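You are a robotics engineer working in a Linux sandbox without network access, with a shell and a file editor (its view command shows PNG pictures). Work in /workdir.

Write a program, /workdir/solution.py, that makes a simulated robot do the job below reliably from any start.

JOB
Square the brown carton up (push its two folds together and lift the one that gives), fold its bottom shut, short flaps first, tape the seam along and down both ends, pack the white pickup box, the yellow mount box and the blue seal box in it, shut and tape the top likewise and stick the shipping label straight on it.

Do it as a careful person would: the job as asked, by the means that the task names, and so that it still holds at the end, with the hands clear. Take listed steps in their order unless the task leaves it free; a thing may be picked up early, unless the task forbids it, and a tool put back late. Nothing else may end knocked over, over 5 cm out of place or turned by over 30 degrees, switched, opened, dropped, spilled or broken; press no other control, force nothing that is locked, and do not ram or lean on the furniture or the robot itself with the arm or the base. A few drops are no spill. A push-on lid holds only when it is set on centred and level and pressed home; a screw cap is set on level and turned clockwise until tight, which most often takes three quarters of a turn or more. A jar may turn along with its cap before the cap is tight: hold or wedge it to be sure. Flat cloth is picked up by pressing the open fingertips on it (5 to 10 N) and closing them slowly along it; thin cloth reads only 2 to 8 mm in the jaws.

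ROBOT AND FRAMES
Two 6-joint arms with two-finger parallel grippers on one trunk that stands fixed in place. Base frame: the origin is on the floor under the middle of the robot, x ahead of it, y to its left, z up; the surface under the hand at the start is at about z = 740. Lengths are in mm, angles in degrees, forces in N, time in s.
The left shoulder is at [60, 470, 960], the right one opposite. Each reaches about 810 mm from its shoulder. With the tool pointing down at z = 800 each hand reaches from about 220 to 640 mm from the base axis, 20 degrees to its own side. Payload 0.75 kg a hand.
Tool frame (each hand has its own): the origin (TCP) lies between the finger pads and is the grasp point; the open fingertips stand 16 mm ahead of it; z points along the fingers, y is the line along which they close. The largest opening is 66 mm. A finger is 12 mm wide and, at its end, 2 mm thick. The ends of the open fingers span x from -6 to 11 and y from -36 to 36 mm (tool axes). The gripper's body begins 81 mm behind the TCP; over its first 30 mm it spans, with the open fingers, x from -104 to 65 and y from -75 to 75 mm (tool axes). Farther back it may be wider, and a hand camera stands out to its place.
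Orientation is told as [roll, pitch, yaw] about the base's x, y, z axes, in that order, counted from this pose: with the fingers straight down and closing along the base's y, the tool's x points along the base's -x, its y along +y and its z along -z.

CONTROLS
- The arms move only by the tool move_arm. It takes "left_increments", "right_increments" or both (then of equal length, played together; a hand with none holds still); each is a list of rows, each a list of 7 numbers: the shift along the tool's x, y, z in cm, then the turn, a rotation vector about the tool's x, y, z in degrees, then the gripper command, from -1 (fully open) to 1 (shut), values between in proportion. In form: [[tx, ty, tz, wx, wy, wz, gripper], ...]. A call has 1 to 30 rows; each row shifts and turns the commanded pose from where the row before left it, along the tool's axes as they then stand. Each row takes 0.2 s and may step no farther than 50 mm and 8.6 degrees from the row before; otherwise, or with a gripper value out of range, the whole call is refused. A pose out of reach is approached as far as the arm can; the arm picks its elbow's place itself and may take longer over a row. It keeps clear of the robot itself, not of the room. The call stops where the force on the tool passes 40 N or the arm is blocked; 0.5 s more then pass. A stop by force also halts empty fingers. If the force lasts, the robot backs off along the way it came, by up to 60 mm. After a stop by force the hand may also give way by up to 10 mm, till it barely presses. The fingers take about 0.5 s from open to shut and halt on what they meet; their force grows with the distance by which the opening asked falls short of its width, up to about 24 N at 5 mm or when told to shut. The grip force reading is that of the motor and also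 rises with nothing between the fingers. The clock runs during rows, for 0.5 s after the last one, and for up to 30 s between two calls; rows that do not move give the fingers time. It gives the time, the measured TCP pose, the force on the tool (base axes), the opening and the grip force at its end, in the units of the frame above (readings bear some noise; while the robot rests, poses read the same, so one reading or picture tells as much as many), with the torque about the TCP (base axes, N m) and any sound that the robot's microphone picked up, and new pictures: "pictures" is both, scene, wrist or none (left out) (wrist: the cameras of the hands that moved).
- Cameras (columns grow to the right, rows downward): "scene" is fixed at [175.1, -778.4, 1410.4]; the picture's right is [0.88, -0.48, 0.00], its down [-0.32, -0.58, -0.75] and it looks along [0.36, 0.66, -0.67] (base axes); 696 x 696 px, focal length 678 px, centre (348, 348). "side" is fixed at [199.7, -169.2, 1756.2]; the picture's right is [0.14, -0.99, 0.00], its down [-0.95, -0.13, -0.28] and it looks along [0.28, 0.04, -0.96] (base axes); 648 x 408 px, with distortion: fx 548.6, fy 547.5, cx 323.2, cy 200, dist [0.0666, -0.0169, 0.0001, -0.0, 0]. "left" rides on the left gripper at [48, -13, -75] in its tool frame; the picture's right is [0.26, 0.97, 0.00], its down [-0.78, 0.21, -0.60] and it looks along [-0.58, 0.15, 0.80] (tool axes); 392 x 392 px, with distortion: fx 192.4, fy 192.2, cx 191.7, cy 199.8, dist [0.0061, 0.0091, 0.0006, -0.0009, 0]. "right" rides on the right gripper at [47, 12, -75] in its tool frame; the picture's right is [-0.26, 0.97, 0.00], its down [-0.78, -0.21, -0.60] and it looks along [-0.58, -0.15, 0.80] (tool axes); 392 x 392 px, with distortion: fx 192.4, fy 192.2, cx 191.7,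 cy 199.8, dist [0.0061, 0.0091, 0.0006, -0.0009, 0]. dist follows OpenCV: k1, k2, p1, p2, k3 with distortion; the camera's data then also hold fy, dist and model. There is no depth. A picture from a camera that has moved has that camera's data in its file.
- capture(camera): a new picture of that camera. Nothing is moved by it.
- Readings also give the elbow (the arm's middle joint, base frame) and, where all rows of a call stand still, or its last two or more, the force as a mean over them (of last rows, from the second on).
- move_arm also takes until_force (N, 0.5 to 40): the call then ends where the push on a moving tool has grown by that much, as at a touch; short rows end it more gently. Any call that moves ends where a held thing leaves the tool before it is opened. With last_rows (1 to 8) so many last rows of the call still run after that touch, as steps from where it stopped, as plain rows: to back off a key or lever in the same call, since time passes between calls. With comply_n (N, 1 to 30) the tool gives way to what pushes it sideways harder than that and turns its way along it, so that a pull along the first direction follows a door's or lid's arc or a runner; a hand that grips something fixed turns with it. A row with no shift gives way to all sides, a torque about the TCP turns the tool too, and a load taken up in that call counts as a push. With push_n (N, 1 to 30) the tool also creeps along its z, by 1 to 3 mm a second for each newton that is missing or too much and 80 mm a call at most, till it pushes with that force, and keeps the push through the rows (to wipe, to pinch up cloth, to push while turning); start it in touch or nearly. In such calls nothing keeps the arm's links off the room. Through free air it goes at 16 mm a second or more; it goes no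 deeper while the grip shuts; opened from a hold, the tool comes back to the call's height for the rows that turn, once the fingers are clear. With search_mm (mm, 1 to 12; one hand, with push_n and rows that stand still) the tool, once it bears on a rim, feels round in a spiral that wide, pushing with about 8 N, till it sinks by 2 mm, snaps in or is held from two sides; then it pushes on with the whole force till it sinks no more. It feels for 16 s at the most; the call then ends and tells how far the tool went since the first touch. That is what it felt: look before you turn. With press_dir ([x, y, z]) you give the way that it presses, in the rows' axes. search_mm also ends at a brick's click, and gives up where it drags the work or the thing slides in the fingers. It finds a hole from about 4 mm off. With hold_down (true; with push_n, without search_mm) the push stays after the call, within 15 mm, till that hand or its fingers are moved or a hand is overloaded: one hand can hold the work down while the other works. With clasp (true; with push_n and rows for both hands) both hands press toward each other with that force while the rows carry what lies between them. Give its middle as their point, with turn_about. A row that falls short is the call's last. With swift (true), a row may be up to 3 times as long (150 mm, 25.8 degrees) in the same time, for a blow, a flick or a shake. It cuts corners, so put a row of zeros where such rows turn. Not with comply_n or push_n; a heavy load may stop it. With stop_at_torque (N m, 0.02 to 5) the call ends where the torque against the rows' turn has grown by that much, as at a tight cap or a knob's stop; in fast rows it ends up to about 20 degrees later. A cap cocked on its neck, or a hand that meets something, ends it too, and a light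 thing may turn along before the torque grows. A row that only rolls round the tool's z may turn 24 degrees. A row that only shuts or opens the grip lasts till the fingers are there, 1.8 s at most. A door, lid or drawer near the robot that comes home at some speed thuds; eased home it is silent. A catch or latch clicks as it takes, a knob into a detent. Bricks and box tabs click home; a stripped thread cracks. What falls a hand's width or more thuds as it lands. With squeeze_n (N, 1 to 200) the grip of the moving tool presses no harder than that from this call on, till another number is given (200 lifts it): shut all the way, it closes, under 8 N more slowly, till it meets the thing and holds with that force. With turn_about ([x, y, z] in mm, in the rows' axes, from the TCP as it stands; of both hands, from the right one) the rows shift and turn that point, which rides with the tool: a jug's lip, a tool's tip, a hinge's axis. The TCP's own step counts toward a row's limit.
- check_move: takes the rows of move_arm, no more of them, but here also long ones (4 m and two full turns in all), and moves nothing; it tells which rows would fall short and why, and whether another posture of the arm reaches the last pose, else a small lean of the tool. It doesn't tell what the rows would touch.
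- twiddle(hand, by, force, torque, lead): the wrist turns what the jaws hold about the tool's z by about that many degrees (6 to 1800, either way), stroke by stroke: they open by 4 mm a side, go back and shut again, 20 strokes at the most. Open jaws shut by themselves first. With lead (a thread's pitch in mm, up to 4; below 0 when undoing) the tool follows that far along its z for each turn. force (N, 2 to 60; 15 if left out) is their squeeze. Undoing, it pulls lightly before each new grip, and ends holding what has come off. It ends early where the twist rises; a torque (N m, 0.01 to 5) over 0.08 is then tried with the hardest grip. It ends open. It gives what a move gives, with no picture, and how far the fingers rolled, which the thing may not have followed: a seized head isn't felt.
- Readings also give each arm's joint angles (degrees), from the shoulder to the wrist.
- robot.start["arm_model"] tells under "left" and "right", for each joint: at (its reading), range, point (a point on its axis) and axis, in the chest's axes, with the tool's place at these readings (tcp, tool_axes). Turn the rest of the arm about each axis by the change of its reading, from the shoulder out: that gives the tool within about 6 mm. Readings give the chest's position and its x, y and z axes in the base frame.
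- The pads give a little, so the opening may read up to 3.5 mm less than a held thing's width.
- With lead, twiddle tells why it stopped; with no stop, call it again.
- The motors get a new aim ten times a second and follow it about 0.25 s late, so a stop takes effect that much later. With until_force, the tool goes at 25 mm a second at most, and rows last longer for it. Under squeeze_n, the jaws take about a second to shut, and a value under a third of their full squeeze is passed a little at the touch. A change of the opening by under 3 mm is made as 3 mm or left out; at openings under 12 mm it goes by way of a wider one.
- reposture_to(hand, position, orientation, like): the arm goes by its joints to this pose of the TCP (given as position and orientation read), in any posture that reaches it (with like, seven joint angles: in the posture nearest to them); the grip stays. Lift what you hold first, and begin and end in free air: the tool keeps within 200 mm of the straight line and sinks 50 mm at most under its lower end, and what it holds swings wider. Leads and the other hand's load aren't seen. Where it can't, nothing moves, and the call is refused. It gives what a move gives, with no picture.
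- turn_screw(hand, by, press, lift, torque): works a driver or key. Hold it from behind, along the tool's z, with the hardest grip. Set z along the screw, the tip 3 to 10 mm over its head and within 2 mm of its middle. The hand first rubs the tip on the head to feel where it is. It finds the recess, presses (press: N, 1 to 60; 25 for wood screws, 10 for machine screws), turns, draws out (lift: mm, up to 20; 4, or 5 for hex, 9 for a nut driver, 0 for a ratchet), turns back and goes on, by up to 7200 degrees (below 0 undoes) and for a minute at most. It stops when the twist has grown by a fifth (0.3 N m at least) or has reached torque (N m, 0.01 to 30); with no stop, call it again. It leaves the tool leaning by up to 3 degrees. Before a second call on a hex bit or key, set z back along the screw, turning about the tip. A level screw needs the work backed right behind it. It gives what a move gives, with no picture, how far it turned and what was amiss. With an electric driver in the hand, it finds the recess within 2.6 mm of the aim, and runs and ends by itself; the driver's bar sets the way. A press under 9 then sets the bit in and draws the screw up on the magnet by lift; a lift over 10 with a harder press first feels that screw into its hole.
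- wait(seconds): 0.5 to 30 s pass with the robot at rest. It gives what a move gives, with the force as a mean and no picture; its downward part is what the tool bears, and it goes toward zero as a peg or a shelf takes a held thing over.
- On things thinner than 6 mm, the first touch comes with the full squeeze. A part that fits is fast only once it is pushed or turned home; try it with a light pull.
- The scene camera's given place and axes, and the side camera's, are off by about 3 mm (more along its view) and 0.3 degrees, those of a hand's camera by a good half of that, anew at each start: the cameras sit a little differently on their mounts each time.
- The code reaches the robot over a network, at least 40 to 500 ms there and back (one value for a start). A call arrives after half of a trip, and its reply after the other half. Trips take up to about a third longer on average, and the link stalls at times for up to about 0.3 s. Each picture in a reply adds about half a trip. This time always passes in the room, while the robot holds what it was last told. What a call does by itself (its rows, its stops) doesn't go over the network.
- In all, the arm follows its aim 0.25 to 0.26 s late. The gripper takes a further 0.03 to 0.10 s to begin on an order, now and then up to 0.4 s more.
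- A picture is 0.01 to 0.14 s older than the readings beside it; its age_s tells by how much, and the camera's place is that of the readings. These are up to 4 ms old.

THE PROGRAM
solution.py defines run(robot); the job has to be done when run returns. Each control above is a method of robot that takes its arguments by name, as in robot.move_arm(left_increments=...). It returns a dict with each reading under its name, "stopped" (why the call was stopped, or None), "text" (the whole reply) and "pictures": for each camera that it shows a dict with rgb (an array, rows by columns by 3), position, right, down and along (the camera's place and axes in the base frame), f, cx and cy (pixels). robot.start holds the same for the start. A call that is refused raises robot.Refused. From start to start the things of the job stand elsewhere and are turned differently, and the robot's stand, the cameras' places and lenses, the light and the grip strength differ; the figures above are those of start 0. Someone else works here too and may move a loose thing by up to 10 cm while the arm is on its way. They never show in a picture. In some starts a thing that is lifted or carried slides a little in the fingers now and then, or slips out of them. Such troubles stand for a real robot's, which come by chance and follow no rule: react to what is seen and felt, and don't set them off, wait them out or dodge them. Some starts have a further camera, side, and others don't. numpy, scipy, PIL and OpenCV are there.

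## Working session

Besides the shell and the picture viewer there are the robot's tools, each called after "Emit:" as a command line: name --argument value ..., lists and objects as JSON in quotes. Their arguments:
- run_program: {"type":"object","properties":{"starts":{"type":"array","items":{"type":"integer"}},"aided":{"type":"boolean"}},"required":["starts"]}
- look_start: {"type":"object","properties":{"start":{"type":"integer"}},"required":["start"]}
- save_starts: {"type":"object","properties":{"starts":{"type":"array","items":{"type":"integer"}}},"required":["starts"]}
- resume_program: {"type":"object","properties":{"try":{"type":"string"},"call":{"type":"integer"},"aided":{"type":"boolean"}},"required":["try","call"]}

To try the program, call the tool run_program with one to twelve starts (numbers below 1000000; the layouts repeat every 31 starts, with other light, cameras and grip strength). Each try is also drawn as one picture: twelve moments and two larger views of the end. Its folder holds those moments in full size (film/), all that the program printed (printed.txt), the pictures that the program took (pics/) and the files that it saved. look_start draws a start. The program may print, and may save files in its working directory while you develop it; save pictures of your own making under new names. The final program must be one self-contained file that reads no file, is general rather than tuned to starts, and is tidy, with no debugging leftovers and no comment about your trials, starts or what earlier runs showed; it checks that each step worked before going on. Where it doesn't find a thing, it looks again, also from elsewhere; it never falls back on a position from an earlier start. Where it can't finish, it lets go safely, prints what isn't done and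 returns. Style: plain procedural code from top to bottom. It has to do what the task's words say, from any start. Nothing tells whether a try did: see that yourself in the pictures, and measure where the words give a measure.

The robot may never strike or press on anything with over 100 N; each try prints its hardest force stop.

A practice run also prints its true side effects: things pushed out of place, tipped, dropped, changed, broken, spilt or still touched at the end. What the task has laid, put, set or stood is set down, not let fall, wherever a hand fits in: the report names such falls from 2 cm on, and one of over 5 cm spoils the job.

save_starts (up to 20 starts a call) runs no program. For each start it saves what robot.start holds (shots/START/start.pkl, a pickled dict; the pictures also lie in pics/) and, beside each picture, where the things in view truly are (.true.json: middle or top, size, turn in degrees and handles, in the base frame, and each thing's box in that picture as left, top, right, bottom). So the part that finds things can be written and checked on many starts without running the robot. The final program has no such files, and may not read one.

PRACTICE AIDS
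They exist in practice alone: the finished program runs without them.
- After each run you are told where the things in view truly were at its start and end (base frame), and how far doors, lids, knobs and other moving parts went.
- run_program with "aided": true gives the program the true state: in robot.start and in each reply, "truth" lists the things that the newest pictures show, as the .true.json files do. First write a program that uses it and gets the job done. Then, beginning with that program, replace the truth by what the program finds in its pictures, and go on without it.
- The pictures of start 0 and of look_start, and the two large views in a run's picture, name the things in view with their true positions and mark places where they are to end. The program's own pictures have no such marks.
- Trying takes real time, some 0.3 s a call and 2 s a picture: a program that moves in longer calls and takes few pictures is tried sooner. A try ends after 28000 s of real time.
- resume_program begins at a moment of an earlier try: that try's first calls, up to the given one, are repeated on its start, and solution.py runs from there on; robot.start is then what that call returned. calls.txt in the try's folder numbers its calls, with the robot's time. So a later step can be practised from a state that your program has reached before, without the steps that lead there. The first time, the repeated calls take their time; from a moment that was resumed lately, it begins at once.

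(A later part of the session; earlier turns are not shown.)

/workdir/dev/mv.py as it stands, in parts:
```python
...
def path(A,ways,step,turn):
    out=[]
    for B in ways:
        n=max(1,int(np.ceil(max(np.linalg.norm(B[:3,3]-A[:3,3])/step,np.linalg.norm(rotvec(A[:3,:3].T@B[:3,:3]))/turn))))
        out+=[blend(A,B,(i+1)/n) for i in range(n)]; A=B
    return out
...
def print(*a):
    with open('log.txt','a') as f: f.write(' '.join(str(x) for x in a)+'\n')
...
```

```bash
cd /workdir/runs; for n in 045 046 047 048 050 059 060 062 065 066 067; do echo "=== $n"; cat ${n}_start10/solution.py; done
```

```text
=== 045
import sys; sys.path.insert(0,'/workdir/dev')
from kt import *
S['resume']='039'
@guard
def run(robot):
    K=carton_truth() if 'dry' not in os.getcwd() else pose([374,1.4,866.3],rz(-91.5)@rx(-90)); F=face(K)
    P=lambda a,rho=0,yi=24,N=0,o=66,**k:{s:loaded(s,F@straddle(a,rho,yi,o,tilt=48,s=SG[s],sy=1,**k),[0,0,-N],at=(15,SG[s]*40,-20)) for s in SIDES}
    seq=lambda W,**k:move(**{s:[w[s] for w in W] for s in SIDES},**k)
    def look(t): show(t); K=carton_truth(); carton(); return K
    move(**{s:shifted(S['cmd',s],[-10,0,25]) for s in SIDES})
    jmove(**{s:shifted(T,[0,0,50]) for s,T in P(0,0,-34,off=25).items()},gl=-1,gr=-1); goto(**P(0,0,-34,off=15,r=58)); show('near')
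    seq([P(a,0,-34,r=58) for a in range(0,21,10)],step=12); look('short')
    seq([P(a,0,-34,r=55) for a in range(30,111,10)],step=12); look('short')
    seq([P(a,0,-34,r=55) for a in (90,60,40)]+[{s:shifted(T,[0,0,50]) for s,T in P(40,0,-34).items()}]); K=look('up')
    if 'dry' not in os.getcwd(): F=face(K)
    seq([{s:shifted(T,[0,0,50]) for s,T in P(40).items()}]); goto(**P(35))
    seq([P(a) for a in range(40,111,10)],step=12); look('again')
    for w in ((15,24,12),(30,24,12),(45,22,12),(60,20,12),(72,18,12),(85,16,12)):
        seq([P(110,*w)],step=10); look(w)
    move(**{s:[T,T@pose([0,0,-25]),T@pose([0,0,-75])] for s,T in P(100,80,20).items()},step=15); look('out')
=== 046
import sys; sys.path.insert(0,'/workdir/dev')
from kt import *
S['resume']='045'
@guard
def run(robot):
    K=carton_truth() if 'dry' not in os.getcwd() else pose([381,4.4,866.3],rz(-87)@rx(-90)); F=face(K)
    P=lambda a,rho=0,yi=24,N=0,o=66,**k:{s:loaded(s,F@straddle(a,rho,yi,o,tilt=48,s=SG[s],sy=1,**k),[0,0,-N],at=(15,SG[s]*40,-20)) for s in SIDES}
    seq=lambda W,**k:move(**{s:[w[s] for w in W] for s in SIDES},**k)
    def look(t): show(t); K=carton_truth(); carton(); print([(S['qc',s]-S['q',s]) for s in SIDES]); return K
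    for w in ((15,26,10),(30,26,10),(45,22,10),(60,20,10),(70,18,10),(78,15,10)):
        seq([P(110,*w)],step=10,turn=2.5,ok=True); look(w)
    move(**{s:[T,T@pose([0,0,-25]),T@pose([0,0,-75])] for s,T in P(100,75,20).items()},step=15); look('out')
=== 047
import sys; sys.path.insert(0,'/workdir/dev')
from kt import *
S['resume']='046'
@guard
def run(robot):
    K=carton_truth() if not DRY else pose([365,4.9,866.3],rz(-90)@rx(-90)); G=seam(K)
    move(**{s:shifted(S['cmd',s],[0,-SG[s]*60,60]) for s in SIDES}); jmove(right=tool('right',(330,-330,1050)))
    P=lambda G,z=0:G@place((0,76.7,55+z),(0,-.1,-1),(0,-1,0),at=PAD)
    jmove(left=P(G,70),gl=0); goto(left=P(G,35)); move(left=P(G),step=12); move(gl=1,hold=3,squeeze_n=10)
    H=pose([385,-5,G[2,3]],rz(45))
    move(left=[P(blend(G,H,t),6) for t in np.linspace(0,1,10)]+[P(H,-2)],turn=4,step=12); move(gl=0,hold=2,squeeze_n=200); move(left=P(H,70)); K=look('turned'); G=seam(K) if not DRY else H
    def W(a,off=0,N=0):
        l=long_point(1,0,a,55,off); r=long_point(-1,30,max(a,20),55,off)
        return {'left':loaded('left',G@tip('left',l,40,-90,0),[0,0,-N]),'right':loaded('right',fork(G,r[0]+27,r[1]-19,r[2]),[0,0,-N])}
    jmove(**{s:shifted(T,[0,0,60]) for s,T in W(0,25).items()},gl=1,gr=-1); goto(**W(0,15)); look('near')
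    seq([W(a) for a in range(0,46,15)],step=10,turn=3); look('half')
    seq([W(a,0,a/15) for a in range(45,91,15)],step=10,turn=3); look('down')
    move(left=loaded('left',G@tip('left',(-5,28,4),40,-90,0),[0,0,-9]),right=[fork(G,57,-39,14),fork(G,57,0,14)],step=8); look('over')
    move(right=loaded('right',fork(G,57,0,3.5),[0,0,-12]),step=8); move(left=G@tip('left',(-5,70,80),40,-90,0)); look('held')
    Gn=pose(np.array([549.,230,769])+BIAS,rz(-78)); T=Gn@pose([-52,-20,-7.],np.diag([1.,-1,-1]))
    move(left=shifted(S['cmd','left'],[0,80,40]),gl=-1); jmove(left=shifted(T,[0,0,200])); goto(left=shifted(T,[0,0,50])); goto(left=T,step=12)
    move(gl=1,hold=3); move(left=shifted(T,[0,0,60]),step=10); move(left=shifted(T,[-80,40,330]),step=20); look('gun')
    S['gun']=pose([0,0,0],ry(-38)@np.diag([1.,-1,-1]))@pose([52,20,0])
    move(left=joint_ways('left',held(apply(G,(-165,40,70)),45,5)),step=20,turn=5); look('ready')
    if not DRY: gun_in_tool()
=== 048
import sys; sys.path.insert(0,'/workdir/dev')
from kt import *
S['resume']='046'
@guard
def run(robot):
    K=carton_truth() if not DRY else pose([365,4.9,866.3],rz(-90)@rx(-90)); G=seam(K)
    move(**{s:shifted(S['cmd',s],[0,-SG[s]*60,60]) for s in SIDES}); jmove(right=tool('right',(330,-330,1050)))
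    P=lambda G,z=0:G@place((-35,76.7,55+z),(-.1,-.1,-1),(0,-1,0),at=PAD)
    jmove(left=P(G,55),gl=0); goto(left=P(G,35)); move(left=P(G),step=12); move(gl=1,hold=3,squeeze_n=15)
    H=pose([385,-5,G[2,3]],rz(45))
    move(left=[P(blend(G,H,t),6) for t in np.linspace(0,1,10)]+[P(H,-4)],turn=4,step=12); K=look('turned'); G=seam(K) if not DRY else H
    def R(a,off=0,N=0):
        r=long_point(-1,25,a,55,off); return loaded('right',fork(G,r[0]+27,r[1]-19,r[2]),G[:3,:3]@[0,N*np.cos(np.radians(a)),-N*np.sin(np.radians(a))])
    jmove(right=shifted(R(25,25),[0,0,40]),gr=-1); goto(right=R(25,15)); look('near')
    move(right=[R(a,0,(a-25)/5) for a in range(25,56,10)],step=10,turn=3); look('half')
    move(right=[R(a,0,6) for a in (65,75,85)]+[R(90,0,13)],step=10,turn=3); look('down')
    move(gl=0,hold=2,squeeze_n=200); move(left=P(G,50))
    def L(a,off=0,N=0): return loaded('left',G@tip('left',long_point(1,-25,a,50,off),52,-90,0),G[:3,:3]@[0,-N*np.cos(np.radians(a)),-N*np.sin(np.radians(a))])
    move(left=shifted(L(0,25),[0,0,50]),gl=1); goto(left=L(0,12)); look('near')
    move(left=[L(a,0,1+a/15) for a in range(0,46,15)],step=10,turn=3); look('half')
    move(left=[L(a,0,5) for a in (60,75)]+[L(90,0,12)],step=10,turn=3); K=look('down'); G=seam(K) if not DRY else H
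    move(right=[fork(G,55,-39,8),fork(G,55,0,8)],step=8); look('over')
    move(right=loaded('right',fork(G,55,0,3.5),[0,0,-14]),step=8)
    move(left=G@tip('left',(-25,90,60),52,-90,0)); look('held')
    Gn=pose(np.array([549.,230,769])+BIAS,rz(-78)); T=Gn@pose([-52,-20,-7.],np.diag([1.,-1,-1]))
    move(left=shifted(S['cmd','left'],[0,80,40]),gl=-1); jmove(left=shifted(T,[0,0,200])); goto(left=shifted(T,[0,0,50])); goto(left=T,step=12)
    move(gl=1,hold=3); move(left=shifted(T,[0,0,60]),step=10)
    S['gun']=pose([0,0,0],ry(-38)@np.diag([1.,-1,-1]))@pose([52,20,0]); S['solids']=[solid(G[:3,3]-[0,0,88],(228,158,184),G[:3,:3]),PLATFORM]
    move(left=shifted(T,[-60,60,330]),step=20); look('gun')
=== 050
import sys; sys.path.insert(0,'/workdir/dev')
from kt import *
S['resume']='048'
@guard
def run(robot):
    H=pose([386,-8.5,916.8],rz(45)); K=carton_truth() if not DRY else None; G=seam(K) if not DRY else H
    def R(Ny,Nz):
        r=long_point(-1,25,90,55); return loaded('right',fork(G,r[0]+27,r[1]-19,r[2]),G[:3,:3]@[0,Ny,-Nz])
    def L(a,off=0,N=0,r=64): return loaded('left',G@tip('left',long_point(1,-15,a,r,off),52,-90,0),G[:3,:3]@[0,-N*np.cos(np.radians(a)),-N*np.sin(np.radians(a))])
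    move(right=R(0,17)); goto(left=L(0,8))
    for a in (15,30,45,60):
        move(left=L(a,0,6),right=R(6*np.cos(np.radians(a)),17),step=7,turn=3); look('a%d'%a)
    move(left=[L(75,0,6,58),L(90,0,12,52)],right=R(0,13),step=8,turn=3); K=look('down'); G=seam(K) if not DRY else H
    move(right=[fork(G,55,-39,8),fork(G,55,0,8)],step=8); look('over')
    move(right=loaded('right',fork(G,55,0,3.5),[0,0,-14]),step=8)
    move(left=G@tip('left',(-25,90,60),52,-90,0)); look('held')
    Gn=pose(np.array([549.,230,769])+BIAS,rz(-78)); T=Gn@pose([-52,-20,-7.],np.diag([1.,-1,-1]))
    move(left=shifted(S['cmd','left'],[0,80,40]),gl=-1); jmove(left=shifted(T,[0,0,200])); goto(left=shifted(T,[0,0,50])); goto(left=T,step=12)
    move(gl=1,hold=3); move(left=shifted(T,[0,0,60]),step=10)
    move(left=shifted(T,[-60,60,330]),step=20); look('gun')
    if not DRY: gun_in_tool()
=== 059
import sys; sys.path.insert(0,'/workdir/dev')
from tp import *
S['resume']='050'
@guard
def run(robot):
    G=seam(carton_truth()) if not DRY else pose([380,-2,916.8],rz(45))
    def gun():
        if not DRY: gun_in_tool()
    Gn=pose(np.array([549.,230,769])+BIAS,rz(-78)); T=Gn@inv(GRIP)
    move(left=shifted(S['cmd','left'],[0,80,40]),gl=-1); travel('left',shifted(T,[0,0,90]),[box_of(G)]); goto(left=shifted(T,[0,0,40])); goto(left=T,step=12)
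    move(gl=1,hold=3); move(left=shifted(T,[0,0,60]),step=10); S['gun']=GRIP
    move(left=shifted(T,[-60,0,300]),step=20); gun(); snap('left')
    tape(G)
    travel('left',shifted(T,[0,0,110]),[box_of(G)]); goto(left=shifted(T,[0,0,60])); move(left=T,step=8); show('down'); gun(); move(gl=-1,hold=3); move(left=shifted(T,[0,0,120])); look('end')
=== 060
import sys; sys.path.insert(0,'/workdir/dev')
from tp import *
S['resume']='059'
@guard
def run(robot):
    G=seam(carton_truth()) if not DRY else pose([379,-12,916.8],rz(45))
    C=G@pose([0,0,-50.5]); N=9
    def lk(t):
        if not DRY: look(t)
    k=90-np.degrees(np.arctan2(C[1,0],C[0,0]))
    W=clasp(C,45,30,skew=k)
    for s in SIDES: travel(s,shifted(W[s],[0,0,80]),[box_of(G)])
    goto(**W); goto(**clasp(C,45,10,skew=k)); move(**clasp(C,45,0,skew=k),step=6); move(**clasp(C,45,0,3,skew=k),step=6); lk('touch')
    C1=pose([390,0,866],rz(90)); seq([clasp(blend(C,C1,t),45,0,3,skew=k*(1-t)) for t in np.linspace(0,1,10)[1:]],step=10); lk('az90')
    move(**clasp(C1,45,0,N),step=6); lk('clasp')
    C2=pose([390,0,930],rz(90)); move(**clasp(C2,45,0,N),step=10); lk('lift')
    for a in range(0,180,45):
        seq([clasp(C2@pose([0,0,0],rx(b)),45-b/2,0,N) for b in np.linspace(a,a+45,9)[1:]],step=15,turn=8); lk('roll %d'%(a+45))
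    C3=C2@pose([0,0,0],rx(180)); C3[2,3]=820; move(**clasp(C3,-45,0,N),step=15); lk('low')
    C3[2,3]=794; move(**clasp(C3,-45,0,N),step=6); lk('down')
    move(**clasp(C3,-45,0),step=6); move(**clasp(C3,-45,30),step=8); move(**{s:shifted(T,[0,0,120]) for s,T in clasp(C3,-45,60).items()}); lk('end')
=== 062
import sys; sys.path.insert(0,'/workdir/dev')
from tp import *
S['resume']='060'
@guard
def run(robot):
    def lk(t):
        if not DRY: K=carton_truth(); print(t,*[f"{apply(inv(K),tipat(s))} F={S['F',s]}" for s in SIDES],'t=%.1f'%S['clock'])
    C=pose([372,-1,866],rz(90)); N=11; up=-12
    move(**clasp(C,45,15),step=8); goto(**clasp(C,0,10,up=up)); move(**clasp(C,0,0,up=up),step=4); move(**clasp(C,0,0,N,up=up),step=5); lk('clasp')
    C2=pose([390,0,930],rz(90)); move(**clasp(C2,0,0,N,up=up),step=10); lk('lift')
    for a in range(0,180,45):
        seq([clasp(C2@pose([0,0,0],rx(b)),-50*max(0,b-90)/90,0,N,up=up) for b in np.linspace(a,a+45,9)[1:]],step=15,turn=8); lk('roll %d'%(a+45))
    C3=C2@pose([0,0,0],rx(180)); C3[2,3]=820; move(**clasp(C3,-50,0,N,up=up),step=15); lk('low')
    C3[2,3]=790; move(**clasp(C3,-50,0,N,up=up),step=6); lk('down')
    move(**clasp(C3,-50,0,up=up),step=6); move(**clasp(C3,-50,30,up=up),step=8); move(**{s:shifted(T,[0,0,120]) for s,T in clasp(C3,-50,60).items()}); lk('end')
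=== 065
import sys; sys.path.insert(0,'/workdir/dev')
from tp import *
S['resume']='060'
@guard
def run(robot):
    C=pose([372,-1,866],rz(90)); G=pose([372,-1,920.3],rz(91.5))
    move(**clasp(C,45,25),step=10); move(**{s:shifted(T,[0,0,100]) for s,T in clasp(C,45,60).items()})
    L=pose(np.array([568,-398,815.])+BIAS,rz(-5)); sol=[box_of(G),solid((594,-400,777),(120,118,75),rz(-95))]
    def lk(t):
        if not DRY: snap('scene'); l=S['truth'].get('shipping label'); print(t,apply(inv(G),tipat('right',PAD)),apply(inv(G),tipat('left')),'F',S['F','left'],'label',(apply(inv(G),np.array(l['centre'])+BIAS),l['yaw'],l['tilt'],l['foot_top_z']) if l else None,LOG[-1]['r'].get('heard'),LOG[-1]['r']['stopped'])
    def P(x,z,t=35,F=G): return F@place((x,0,z),(np.cos(np.radians(t)),0,-np.sin(np.radians(t))),(0,0,1),at=PAD)
    def Q(x,z,N=0): T=G@tip('left',(x,0,z),12,180,0); return loaded('left',T,[0,0,-N]) if N else T
    travel('right',P(-90,15,30,L),sol,gr=0); goto(right=P(-75,12,30,L)); goto(right=P(-49,0,30,L),step=8); move(gr=1,hold=3)
    move(right=[P(-55,12,30,L),P(-75,35,30,L)],step=6); move(right=P(-140,220,35,L),step=20)
    jmove(right=P(-60,115)); goto(right=P(-19,90),step=15); lk('above')
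    for x,z in ((-19,70),(-30,52),(-42,30),(-49,8)): goto(right=P(x,z),step=6); lk('lay')
    travel('left',Q(40,50),sol,gl=-.3); goto(left=Q(40,12)); move(left=Q(40,0,6),step=5); lk('press')
    move(gr=.75,hold=2); lk('open'); move(right=P(-62,10),step=4); lk('back'); move(right=P(-85,18),step=6); lk('back2'); move(right=P(-170,100),step=20); lk('away')
    move(left=Q(40,25)); lk('free')
    for x in (0,-25,-48): goto(left=Q(x,15)); move(left=Q(x,0,6),step=5); move(left=Q(x,20)); lk('dab')
    move(left=Q(60,100)); lk('end'); snap('left')
=== 066
import sys; sys.path.insert(0,'/workdir/dev')
from kt import *
@guard
def run(robot):
    F,yaw=flat_frame(); C=F@pose([185,0,7])
    def lk(t):
        if not DRY: F,yaw=flat_frame(); print(t,apply(F,[185,0,0]),'%.1f'%yaw,*[f"{tipat(s)} F={S['F',s]}" for s in SIDES],LOG[-1]['r']['stopped'])
    def P(s,C,u,v,z=0,N=0,tilt=0):
        T=C@tip(s,(u,v,z),tilt,90-SG[s]*-60,0,at=(3.5,0,16)); return loaded(s,T,[0,0,-N]) if N else T
    travel('right',P('right',C,0,0,60),[],gr=-1); goto(right=P('right',C,0,0,15)); move(right=P('right',C,0,0,0,6),step=5); lk('press')
    C1=shifted(C,[50,0,0]); move(right=P('right',C1,0,0,0,6),step=8); lk('drag +x50')
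    C2=C1@pose([0,0,0],rz(-12)); move(right=P('right',C2,0,0,0,6),step=8,turn=3); lk('turn -12')
    move(right=P('right',C2,0,0,30)); F,yaw=flat_frame(); C=F@pose([185,0,7])
    def B(C,z=0,N=0): return {s:P(s,C,SG[s]*125,-60,z,N,10) for s in SIDES}
    W=B(C,50); move(right=W['right']); travel('left',W['left'],[],gl=-1); goto(**B(C,15)); move(**B(C,0,5),step=5); lk('press2')
    C1=C@pose([0,0,0],rz(15)); seq([B(blend(C,C1,t),0,5) for t in np.linspace(0,1,7)[1:]],step=10); lk('turn +15')
    C2=shifted(C1,[-30,20,0]); move(**B(C2,0,5),step=8); lk('shift -30,20'); move(**B(C2,40)); lk('end')
=== 067
import sys; sys.path.insert(0,'/workdir/dev')
from tp import *
S['resume']='062'
@guard
def run(robot):
    def frame():
        if DRY: return pose([413,5,844.5],rz(88))
        K=carton_truth(); carton(); return seam(K)
    move(**{s:shifted(S['cmd',s],[0,-SG[s]*50,50]) for s in SIDES}); G=frame()
    def spl(a,off=0,N=0):
        W={}
        for s,sy in (('left',-1),('right',1)):
            t=np.radians(a); n=np.array([0,sy*np.cos(t),-np.sin(t)]); p=np.array([0,sy*75,0])+58*np.array([0,sy*np.sin(t),np.cos(t)])-(3+off)*n
            T=G@place(p,[SG[s]*np.sin(np.radians(37)),sy*.1,-np.cos(np.radians(37))],[0,-SG[s],0]); W[s]=loaded(s,T,N*G[:3,:3]@n) if N else T
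        return W
    W=spl(0,18)
    for s in SIDES: travel(s,shifted(W[s],[0,0,60]),[box_of(G,75)],**{'g'+s[0]:1})
    goto(**W,step=15); move(**spl(0),step=6); frame()
    seq([spl(a,0,min(7,a/2)) for a in (8,16,24,32,40)],step=8); show('splayed'); frame()
    seq([spl(20),spl(0,12)],step=10); move(**{s:shifted(T,[0,0,70]) for s,T in spl(0,12).items()}); G=frame()
    for s in SIDES: travel(s,tool(s,(330,-SG[s]*300,1000)),[box_of(G,75)],**{'g'+s[0]:-1})
    sol=[box_of(G,75)]
    for s,name,c,yaw,size,x,sy,fwd,grip in (('right','white pickup box',(309,-508),-71,(110,40,34),-44,1,0,12),('left','yellow mount box',(366,218),34,(85,46,40),-50,-1,8,8),('left','blue seal box',(297,326),-35,(56,56,30),55,0,8,5)):
        g='g'+s[0]; e=-np.sign(x); best=None
        R=axes([-e*np.sin(np.radians(fwd)),sy*np.sin(np.radians(15)),-1],[0,e,0])
        hold=pose([grip,0,16-13+size[2]/2],np.eye(3))
        low=max(apply(pose([0,0,0],R),(np.array(size)*(np.array([[i,j,k] for i in(-.5,.5) for j in(-.5,.5) for k in(-.5,.5)]))))[:,2])
        T=G@pose([x,sy*29,-104.5+7+low+5],R)@inv(hold)
        FS=[(inv(G@pose([0,y*75,0],rx(-y*20))@pose([0,y*1.75,37.5])),np.array([107,1.75,37.5])) for y in (1,-1)]+[(inv(G@pose([x_*111.75,0,-14])),np.array([1.75,75,86])) for x_ in (1,-1)]+[(inv(G@pose([0,y*76.75,-50])),np.array([110,1.75,50])) for y in (1,-1)]
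        print(name,'gap',[round(clear(shifted(T,[0,0,h]),size[1]+10,FS)) for h in (0,20,40,60,90)],ik(s,T),apply(inv(G)@T,[0,0,16]))
        P=min((pose(np.array([*c,740+size[2]/2])+BIAS,rz(yaw+k)@DOWN)@inv(hold) for k in (0,180)),key=lambda P:abs(ik(s,P)[5]))
        travel(s,shifted(P,[0,0,70]),sol,**{g:-1}); goto(**{s:shifted(P,[0,0,28])}); goto(**{s:P},step=8); move(**{g:1},hold=3,squeeze_n=10); show('got')
        move(**{s:shifted(P,[0,0,60])},step=15); move(**{s:shifted(P,[0,0,230])})
        up=eased(s,shifted(T,[0,0,195])); jmove(**{s:up}); goto(**{s:eased(s,shifted(T,[0,0,90]))},step=20); snap('scene'); goto(**{s:shifted(T,[0,0,30])},step=10); move(**{s:T},step=8); show('in'); frame()
        if not DRY: print(name,S['truth'].get(name))
        move(**{g:1-(S['open',s]+10)/33 if not DRY else 0},hold=2); move(**{s:shifted(T,[0,0,25])},step=8); move(**{s:[eased(s,shifted(T,[0,0,90])),up]},step=20); G=frame()
        if not DRY: snap(s); b=S['truth'].get(name); print(name,b and (apply(inv(G),np.array(b['centre'])+BIAS),b['yaw'],b['tilt']))
        travel(s,tool(s,(330,-SG[s]*300,1000)),sol,**{g:-1})
```

```bash
cd /workdir; cat dev/dry.py dev/mont.py dev/l; ls shots/0 shots/0/pics; cat shots/0/pics/*scene.true.json | head -c 5000
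```

```text
# dry run of solution.py against an ideal arm: dry.py START | dry.py RUNPREFIX CALL
import sys,os,glob,importlib.util
sys.path.insert(0,'/workdir/dev')
from col import *
class Mock:
    class Refused(Exception): pass
    def __init__(s,st):
        s.start=st; s.T={k:read_pose(st,k) for k in SIDES}; s.q={k:q6(st,k) for k in SIDES}; s.o={k:st[k+'_opening'] for k in SIDES}; s.t=0
    def rep(s):
        r={'stopped':None,'clock':s.t,'text':'','pictures':s.start.get('pictures',{}),'truth':s.start.get('truth')}
        for k in SIDES:
            q=s.q[k]; r.update({k+'_position':list(s.T[k][:3,3]),k+'_orientation':list(to_rpy(s.T[k][:3,:3])),k+'_joint angles':[q[0],q[1],0,*q[2:]],k+'_force':[0,0,0],k+'_mean force':[0,0,0],k+'_torque':[0,0,0],k+'_opening':s.o[k],k+'_gripper_force':0})
        return r
    def move_arm(s,**kw):
        import mv; worst=[999,999,999]
        for i in range(max(len(kw.get(k+'_increments') or []) for k in SIDES)):
          for k in SIDES:
            for row in (kw.get(k+'_increments') or [])[i:i+1]:
                assert np.linalg.norm(row[:3])<=5.001 and (np.linalg.norm(row[3:6])<=8.6 or np.hypot(row[3],row[4])<1e-6),row
                s.T[k]=s.T[k]@pose(np.array(row[:3])*10,rotm(row[3:6])); s.q[k]=ik(k,s.T[k],s.q[k]); s.o[k]=33*(1-row[6])
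                worst[0]=min(worst[0],clear(s.T[k],s.o[k],[PLATFORM]))
          q={k:s.q[k]+mv.OFF[k] for k in SIDES}; T={k:fk(k,q[k]) for k in SIDES}
          worst[1]=min(worst[1],arms_gap(T['left'],T['right'],s.o['left'],s.o['right'],q['left'],q['right'],mv.S.get('gun')))
          if mv.S.get('gun') is not None and mv.S.get('solids'): worst[2]=min(worst[2],gap(apply(T['left']@mv.S['gun'],GUNPTS),mv.S['solids']))
        if worst[0]<2 or worst[1]<22 or worst[2]<8:
            import traceback; print('line',[f.lineno for f in traceback.extract_stack() if f.filename.endswith('solution.py')],'platform %.0f arms %.0f gun %.0f'%tuple(worst))
        s.t+=0.8+0.2*max(len(kw.get(k+'_increments') or []) for k in SIDES); return s.rep()
    def capture(s,camera): return {'pictures':{camera:None},'truth':s.start.get('truth')}
    def wait(s,seconds): return s.rep()
if len(sys.argv)==2:
    st=pickle.load(open(f'/workdir/shots/{sys.argv[1]}/start.pkl','rb')); st['truth']=[t for f in glob.glob(f'/workdir/shots/{sys.argv[1]}/pics/*.true.json') for t in json.load(open(f))['things']]
else:
    L=pickle.load(open(sorted(glob.glob(f'/workdir/runs/{sys.argv[1]}*'))[-1]+'/log.pkl','rb')); c=float(sys.argv[2]); st=dict(L[-1]['r'] if c<0 else [l for l in L if l['r']['clock']<=c+0.05][-1]['r']); st['truth']=st.get('truth') or json.load(open(sorted(glob.glob(f'/workdir/runs/{sys.argv[1]}*/pics/*scene.true.json')+glob.glob('/workdir/shots/10/pics/*scene.true.json'))[0]))['things']
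os.makedirs('/tmp/dry',exist_ok=True); os.chdir('/tmp/dry'); open('log.txt','w')
sp=importlib.util.spec_from_file_location('sol','/workdir/solution.py'); m=importlib.util.module_from_spec(sp); sp.loader.exec_module(m)
R=Mock(st); m.run(R); t=open('log.txt').read()
print('DRY',t[t.find('ERROR'):][-500:] if 'ERROR' in t else 'ok %.0f s'%R.t)
import sys,glob,os
from PIL import Image, ImageDraw
# usage: mont.py run cols size pattern... ; writes /tmp/a.png
run=sys.argv[1]; cols=int(sys.argv[2]); W=int(sys.argv[3])
if run=='last': run=sorted(glob.glob('/workdir/runs/*'))[-1]
else: run=sorted(glob.glob(f'/workdir/runs/{run}*'))[-1]
crop=None; fs=[]
for p in sys.argv[4:]:
    if p.startswith('crop='): crop=tuple(map(int,p[5:].split(','))) if p[5:] else None; continue
    fs+=[(f,crop) for f in sorted(glob.glob(f'{run}/{p}.png' if '/' in p else f'{run}/pics/{p}.png')) if not os.path.basename(f).startswith('000') or p.startswith('000')]
ims=[]
for f,c in fs:
    im=Image.open(f).convert('RGB')
    if c: im=im.crop(c)
    im=im.resize((W,int(W*im.height/im.width)),Image.LANCZOS); ImageDraw.Draw(im).text((3,3),os.path.basename(f)[:-4],fill=(255,255,0)); ims.append(im)
H=max(i.height for i in ims); rows=(len(ims)+cols-1)//cols
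M=Image.new('RGB',(W*cols,H*rows))
for k,im in enumerate(ims): M.paste(im,(k%cols*W,k//cols*H))
M.save('/tmp/a.png'); print(run,len(ims),M.size)
#!/bin/bash
d=$(ls -d /workdir/runs/* | tail -1); echo $d; cut -c1-${1:-200} $d/log.txt | tail -${2:-60}
shots/0:
pics
start.pkl

shots/0/pics:
000_left.json
000_left.png
000_left.true.json
000_right.json
000_right.png
000_right.true.json
000_scene.json
000_scene.png
000_scene.true.json
000_side.json
000_side.png
000_side.true.json
{"time_s": 0.0, "things": [{"name": "brown carton", "centre": [502.0, -70.0, 742.0], "size": [220.0, 101.0, 4.0], "yaw": -75.0, "tilt": 0, "foot_top_z": [740.0, 743.0]}, {"name": "white pickup box", "centre": [441.0, -453.0, 757.0], "size": [110.0, 40.0, 34.0], "yaw": 178.0, "tilt": 0, "foot_top_z": [740.0, 774.0], "box": [368, 502, 475, 586]}, {"name": "brown carton inside", "top": [458.0, -81.0, 818.0], "size": [208.0, 138.0], "yaw": -75.0}, {"name": "yellow mount box", "centre": [413.0, 248.0, 760.0], "size": [85.0, 46.0, 40.0], "yaw": -18.0, "tilt": 0, "foot_top_z": [740.0, 780.0], "box": [162, 221, 215, 258]}, {"name": "blue seal box", "centre": [373.0, 132.0, 755.0], "size": [56.0, 56.0, 30.0], "yaw": -160.0, "tilt": 0, "foot_top_z": [740.0, 770.0], "box": [163, 261, 214, 304]}, {"name": "shipping label", "centre": [555.0, -451.0, 815.0], "size": [76.0, 114.0, 0.0], "yaw": -97.0, "tilt": 0, "foot_top_z": [814.0, 816.0], "box": [449, 430, 576, 513]}, {"name": "brown carton left bottom flap", "centre": [410.0, -58.0, 748.0], "handles": [[388.0, -88.0, 749.0]], "moves": "turns", "axis": [0.25, -0.97, 0.03], "pivot": [447.0, -48.0, 748.0], "now": 0.0, "shut_open": [90.0, 0.0], "box": [206, 313, 307, 383]}, {"name": "brown carton left wall", "centre": [493.0, -36.0, 748.0], "moves": "turns", "axis":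 [-0.97, -0.25, 0.0], "pivot": [512.0, -109.0, 749.0], "now": 2.0, "shut_open": [90.0, 0.0], "box": [246, 287, 356, 357]}, {"name": "brown carton front bottom flap", "centre": [416.0, -93.0, 742.0], "handles": [[378.0, -66.0, 742.0]], "moves": "turns", "axis": [-0.25, 0.97, 0.0], "pivot": [453.0, -83.0, 742.0], "now": 0.0, "shut_open": [90.0, 0.0], "box": [204, 337, 305, 417]}, {"name": "brown carton back bottom flap", "centre": [453.0, -238.0, 751.0], "handles": [[434.0, -280.0, 751.0]], "moves": "turns", "axis": [0.25, -0.97, 0.0], "pivot": [490.0, -228.0, 751.0], "now": 0.0, "shut_open": [90.0, 0.0], "box": [266, 360, 419, 479]}, {"name": "brown carton right bottom flap", "centre": [466.0, -271.0, 744.0], "handles": [[431.0, -255.0, 744.0]], "moves": "turns", "axis": [-0.25, 0.97, -0.03], "pivot": [503.0, -261.0, 744.0], "now": -0.0, "shut_open": [90.0, 0.0], "box": [301, 417, 419, 480]}, {"name": "brown carton left top flap", "centre": [575.0, -15.0, 748.0], "handles": [[604.0, -7.0, 748.0]], "moves": "turns", "axis": [-0.25, 0.97, -0.03], "pivot": [538.0, -24.0, 748.0], "now": 0.0, "shut_open": [90.0, 0.0], "box": [294, 269, 390, 328]}, {"name": "brown carton front top flap", "centre": [587.0, -48.0, 742.0], "handles": [[616.0, -40.0, 742.0]], "moves": "turns", "axis": [0.25, -0.97, 0.0], "pivot": [551.0, -57.0, 742.0], "now": 0.0, "shut_open": [90.0, 0.0], "box": [359, 308, 390, 328]}, {"name": "brown carton back wall", "centre": [539.0, -215.0, 751.0], "moves": "turns", "axis": [-0.97, -0.25, 0.0], "pivot": [567.0, -322.0, 749.0], "now": 178.0, "shut_open": [90.0, 0.0], "box": [306, 327, 473, 447]}, {"name": "red tape gun", "centre": [615.0, 232.0, 769.0], "size": [307.0, 125.0, 58.0], "yaw": -83.0, "tilt": 0, "foot_top_z": [740.0, 798.0], "handles": [[585.0, 322.0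, 769.0]], "box": [268, 188, 342, 271]}, {"name": "brown carton right wall", "centre": [548.0, -249.0, 744.0], "moves": "turns", "axis": [-0.97, -0.25, 0.0], "pivot": [529.0, -177.0, 743.0], "now": 2.0, "shut_open": [90.0, 0.0], "box": [422, 409, 471, 448]}]}
```

View /workdir/start0/pics/000_scene.png

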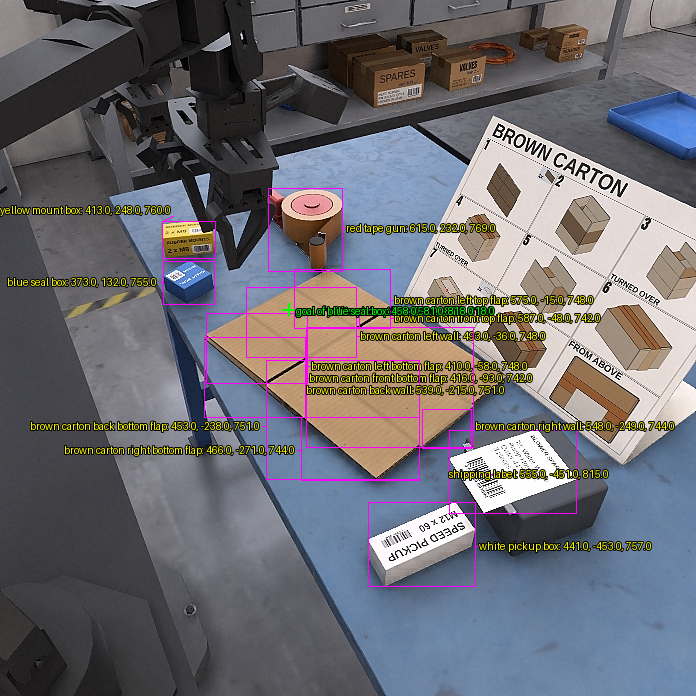

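```bash
cd /workdir; cat > dev/lay.py <<'E'
import sys,glob,json,pickle,numpy as np
sys.path.insert(0,'/workdir/dev')
from base import *
def truth(n):
    T={}
    for f in sorted(glob.glob(f'/workdir/shots/{n}/pics/*.true.json')):
        for t in json.load(open(f))['things']: T[t['name']]=t
    return T
if __name__=='__main__':
  for n in range(31):
    T=truth(n); s='%2d'%n
    for k in ('brown carton','red tape gun','yellow mount box','blue seal box','white pickup box','shipping label'):
        t=T.get(k); s+=' | '+('%4d %4d %4d'%(*t['centre'][:2],t['yaw']) if t else ' '*14)
    s+=' | '+' '.join('%s %d %d %d'%(k[:6],*t['centre'][:2],t['yaw']) for k,t in T.items() if 'carton' not in k and 'box' not in k and 'gun' not in k and k!='shipping label')
    print(s)
E
python3 dev/lay.py; python3 - <<'E'
from PIL import Image
M=Image.new('RGB',(392*4,392*2))
for i,(n,c) in enumerate([(0,'left'),(0,'right'),(3,'left'),(7,'left'),(12,'left'),(15,'right'),(21,'left'),(26,'right')]):
    M.paste(Image.open(f'/workdir/shots/{n}/pics/000_{c}.png'),(i%4*392,i//4*392))
M.save('/tmp/a.png')
E
```

```text
 0 |  502  -70  -75 |  615  232  -83 |  413  248  -18 |  373  132 -160 |  441 -453  178 |  555 -451  -97 | 
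 1 |  434 -104  -70 |  475  234  -98 |  325  210   48 |  310  308  -84 |  380 -488 -118 |  520 -428 -123 | label  541 -442 -123
 2 |  405  -81  -77 |                |  306  227  -35 |  303  104  -80 |  318 -412 -163 |  443 -417  -95 | label  469 -420 -95 leafle 703 -263 -106
 3 |                |                |  386  313  -56 |  302  142  148 |  340 -482   82 |  460 -442  -90 | 
 4 |                |  394  294  -89 |  249  361 -107 |  251   14 -152 |  287 -346  -19 |  444 -408  -91 | label  470 -408 -91
 5 |                |  524  231  -80 |  383  258  -71 |  341  111 -126 |  364 -401  100 |  490 -450  -90 | 
 6 |                |                |  405  211  155 |  411  115   85 |  442 -482   73 |  613 -426  -96 | 
 7 |                |  524  381  -80 |  371  434   31 |  345  225  -74 |  398 -383  113 |  490 -300  -90 | 
 8 |  443   37  -80 |                |  485  354  -49 |  413  200  -87 |  434 -318 -114 |  607 -313 -113 | 
 9 |  402   -1  -88 |  516  339  -82 |  294  331  106 |  379  214 -120 |  359 -340  -74 |  485 -380  -99 | leafle 675 -55 -94
10 |                |  549  230  -78 |  366  218   34 |  341   96  -35 |  309 -508  -71 |  568 -398  -95 | label  594 -400 -95
11 |  438   26  -88 |  541  344  -75 |  362  305  116 |  354  201 -170 |  414 -323 -148 |  575 -299  -72 | label  600 -291 -72
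12 |  417    6 -112 |  497  347  -84 |  343  438  130 |  317  235 -102 |  289 -322  -85 |  571 -317  -68 | leafle 773 8 -97
13 |  394 -102  -60 |                |  320  206  -63 |  336   86 -145 |  357 -459 -115 |  480 -476  -60 | label  502 -463 -60 leafle 759 -278 -80
14 |  404 -140  -81 |                |  356  218  136 |  317   65   16 |  308 -471  161 |  482 -496 -120 | label  504 -509 -120
15 |                |                |  242  258   99 |  313  110  -77 |  278 -506  -69 |  395 -454  -75 | label  420 -447 -75 leafle 646 -59 -88
16 |                |  556  228  -85 |  398  240  -95 |  364   99 -164 |  391 -503  -72 |  599 -444  -75 | label  624 -437 -75
17 |  421  -64  -65 |                |  380  226 -128 |  306  120  -23 |  322 -371  -96 |  552 -402 -125 | label  574 -417 -125
18 |  345  -29  -75 |                |  346  365 -126 |  357  181  -74 |  321 -395 -105 |  413 -402  -85 | label  438 -400 -85
19 |  469 -138  -92 |                |  388  218  142 |  374   72 -106 |  404 -515  -95 |  555 -466  -88 | label  581 -465 -88
20 |  325  -45  -74 |  456  269  -78 |  245  324   91 |  241  217   30 |  343 -509    0 |  366 -390  -77 | label  391 -384 -77
21 |  449 -217 -179 |  424  231  -80 |  284   25    2 |  277  211   98 |  295 -518  -58 |  390 -450  -90 | label  416 -450 -90
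22 |  379  -60  -81 |  518  256  -86 |  357  274  -64 |  370  150  146 |  508 -560  161 |  485 -411  -94 | label  511 -413 -94
23 |                |  514  346  -99 |  351  438  174 |  350  303 -168 |  386 -423  -34 |  605 -334 -111 | 
24 |                |  454  227  -86 |  286  255   59 |  253  100 -148 |  292 -427 -131 |  494 -435  -95 | label  520 -437 -95
25 |  390 -167  -71 |  550  174  -94 |  321  192   78 |  393   10 -176 |  315 -540  -84 |  543 -460  -91 | label  569 -461 -91
26 |                |  524  331  -80 |  368  284  -10 |  388  191  168 |  380 -408   44 |  490 -350  -90 | label  516 -350 -90
27 |                |                |  317  345  -43 |  335   95 -144 |  347 -466   74 |  555 -363 -101 | label  581 -368 -101
28 |  410 -148  -85 |  469  198  -72 |  300  214  137 |  281   71   -1 |  392 -447  177 |  532 -512 -111 | label  556 -521 -111
29 |                |                |  403  304 -122 |  335   63  -11 |  389 -457  -48 |  492 -496  -90 | 
30 |                |  524  181  -80 |  348  178 -154 |  327   30   56 |  340 -550   18 |  490 -500  -90 | label  516 -500 -90
```

View /tmp/a.png

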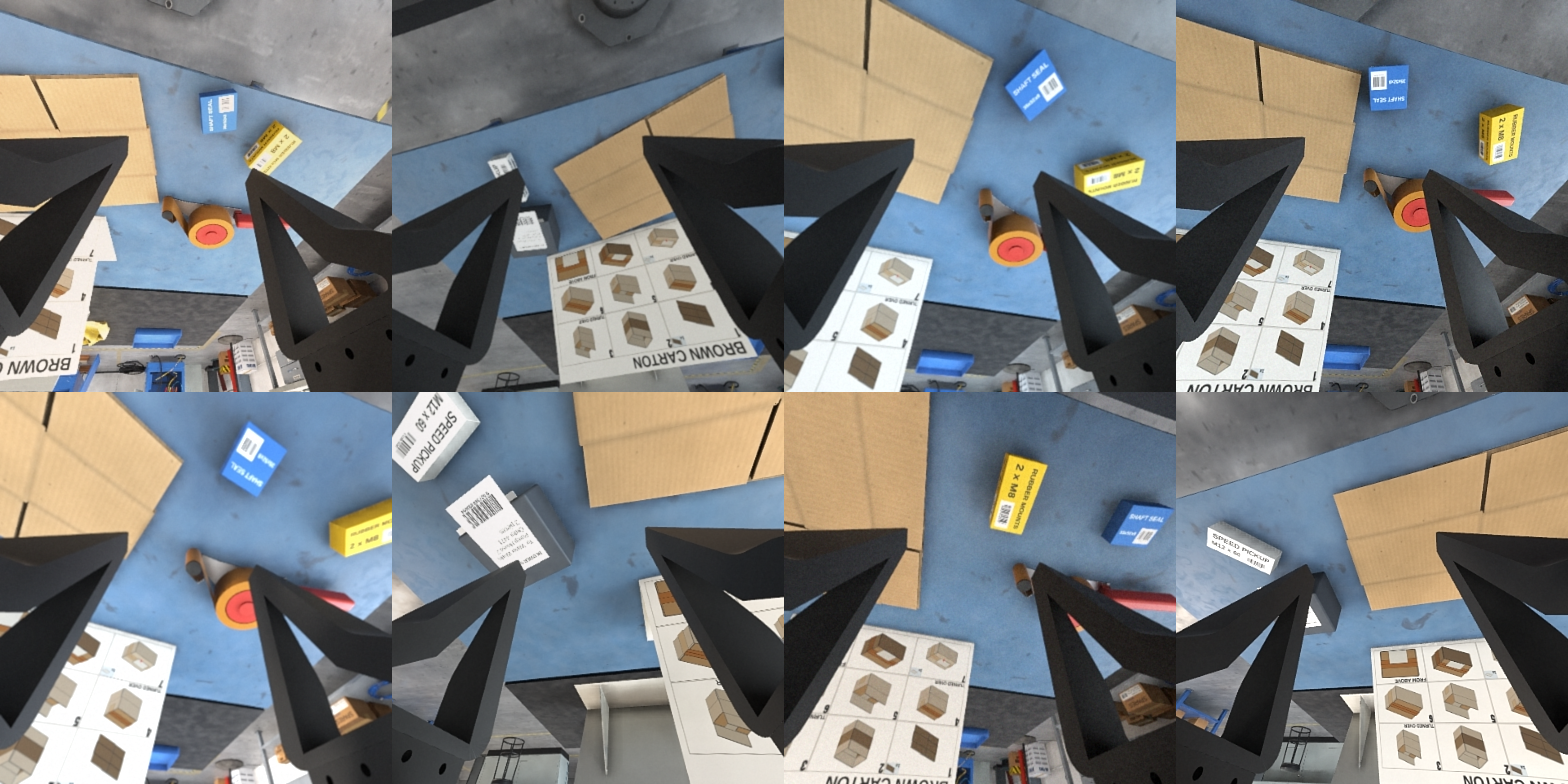

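```bash
cd /workdir; python3 - <<'E'
from PIL import Image, ImageDraw
import pickle
M=Image.new('RGB',(200*8,200*4))
for n in range(31):
    im=Image.open(f'/workdir/shots/{n}/pics/000_scene.png').resize((200,200),Image.LANCZOS); ImageDraw.Draw(im).text((3,3),str(n),fill=(255,0,0))
    M.paste(im,(n%8*200,n//8*200))
M.save('/tmp/a.png')
s=pickle.load(open('shots/0/start.pkl','rb')); print(list(s.keys())); print({k:v for k,v in s['pictures']['left'].items() if k!='rgb'})
E
head -5 runs/067_start10/calls.txt | cut -c1-200; tail -2 runs/067_start10/calls.txt | cut -c1-200;  ls runs/067_start10
```

```text
['stopped', 'text', 'clock', 'left_position', 'left_orientation', 'left_force', 'left_torque', 'left_opening', 'left_gripper_force', 'left_joint angles', 'left_elbow', 'right_position', 'right_orientation', 'right_force', 'right_torque', 'right_opening', 'right_gripper_force', 'right_joint angles', 'right_elbow', 'chest position', 'chest axes', 'pictures', 'arm_model']
{'position': array([ 298.9,   55.6, 1089. ]), 'right': array([-0.2532,  0.9673,  0.0157]), 'down': array([0.7816, 0.1949, 0.5926]), 'along': array([ 0.5701,  0.1623, -0.8053]), 'f': 192.4, 'cx': 191.7, 'cy': 199.8, 'fy': 192.2, 'dist': array([ 0.0061,  0.0091,  0.0006, -0.0009,  0.    ]), 'model': 'radial', 'age_s': 0.021}
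1 2.6 s move_arm
2 3.5 s move_arm
3 4.3 s move_arm
4 5.9 s move_arm
5 8.0 s move_arm
344 479.6 s move_arm
345 479.6 s capture
calls.txt
film
film.png
log.pkl
log.txt
pics
printed.txt
solution.py
```

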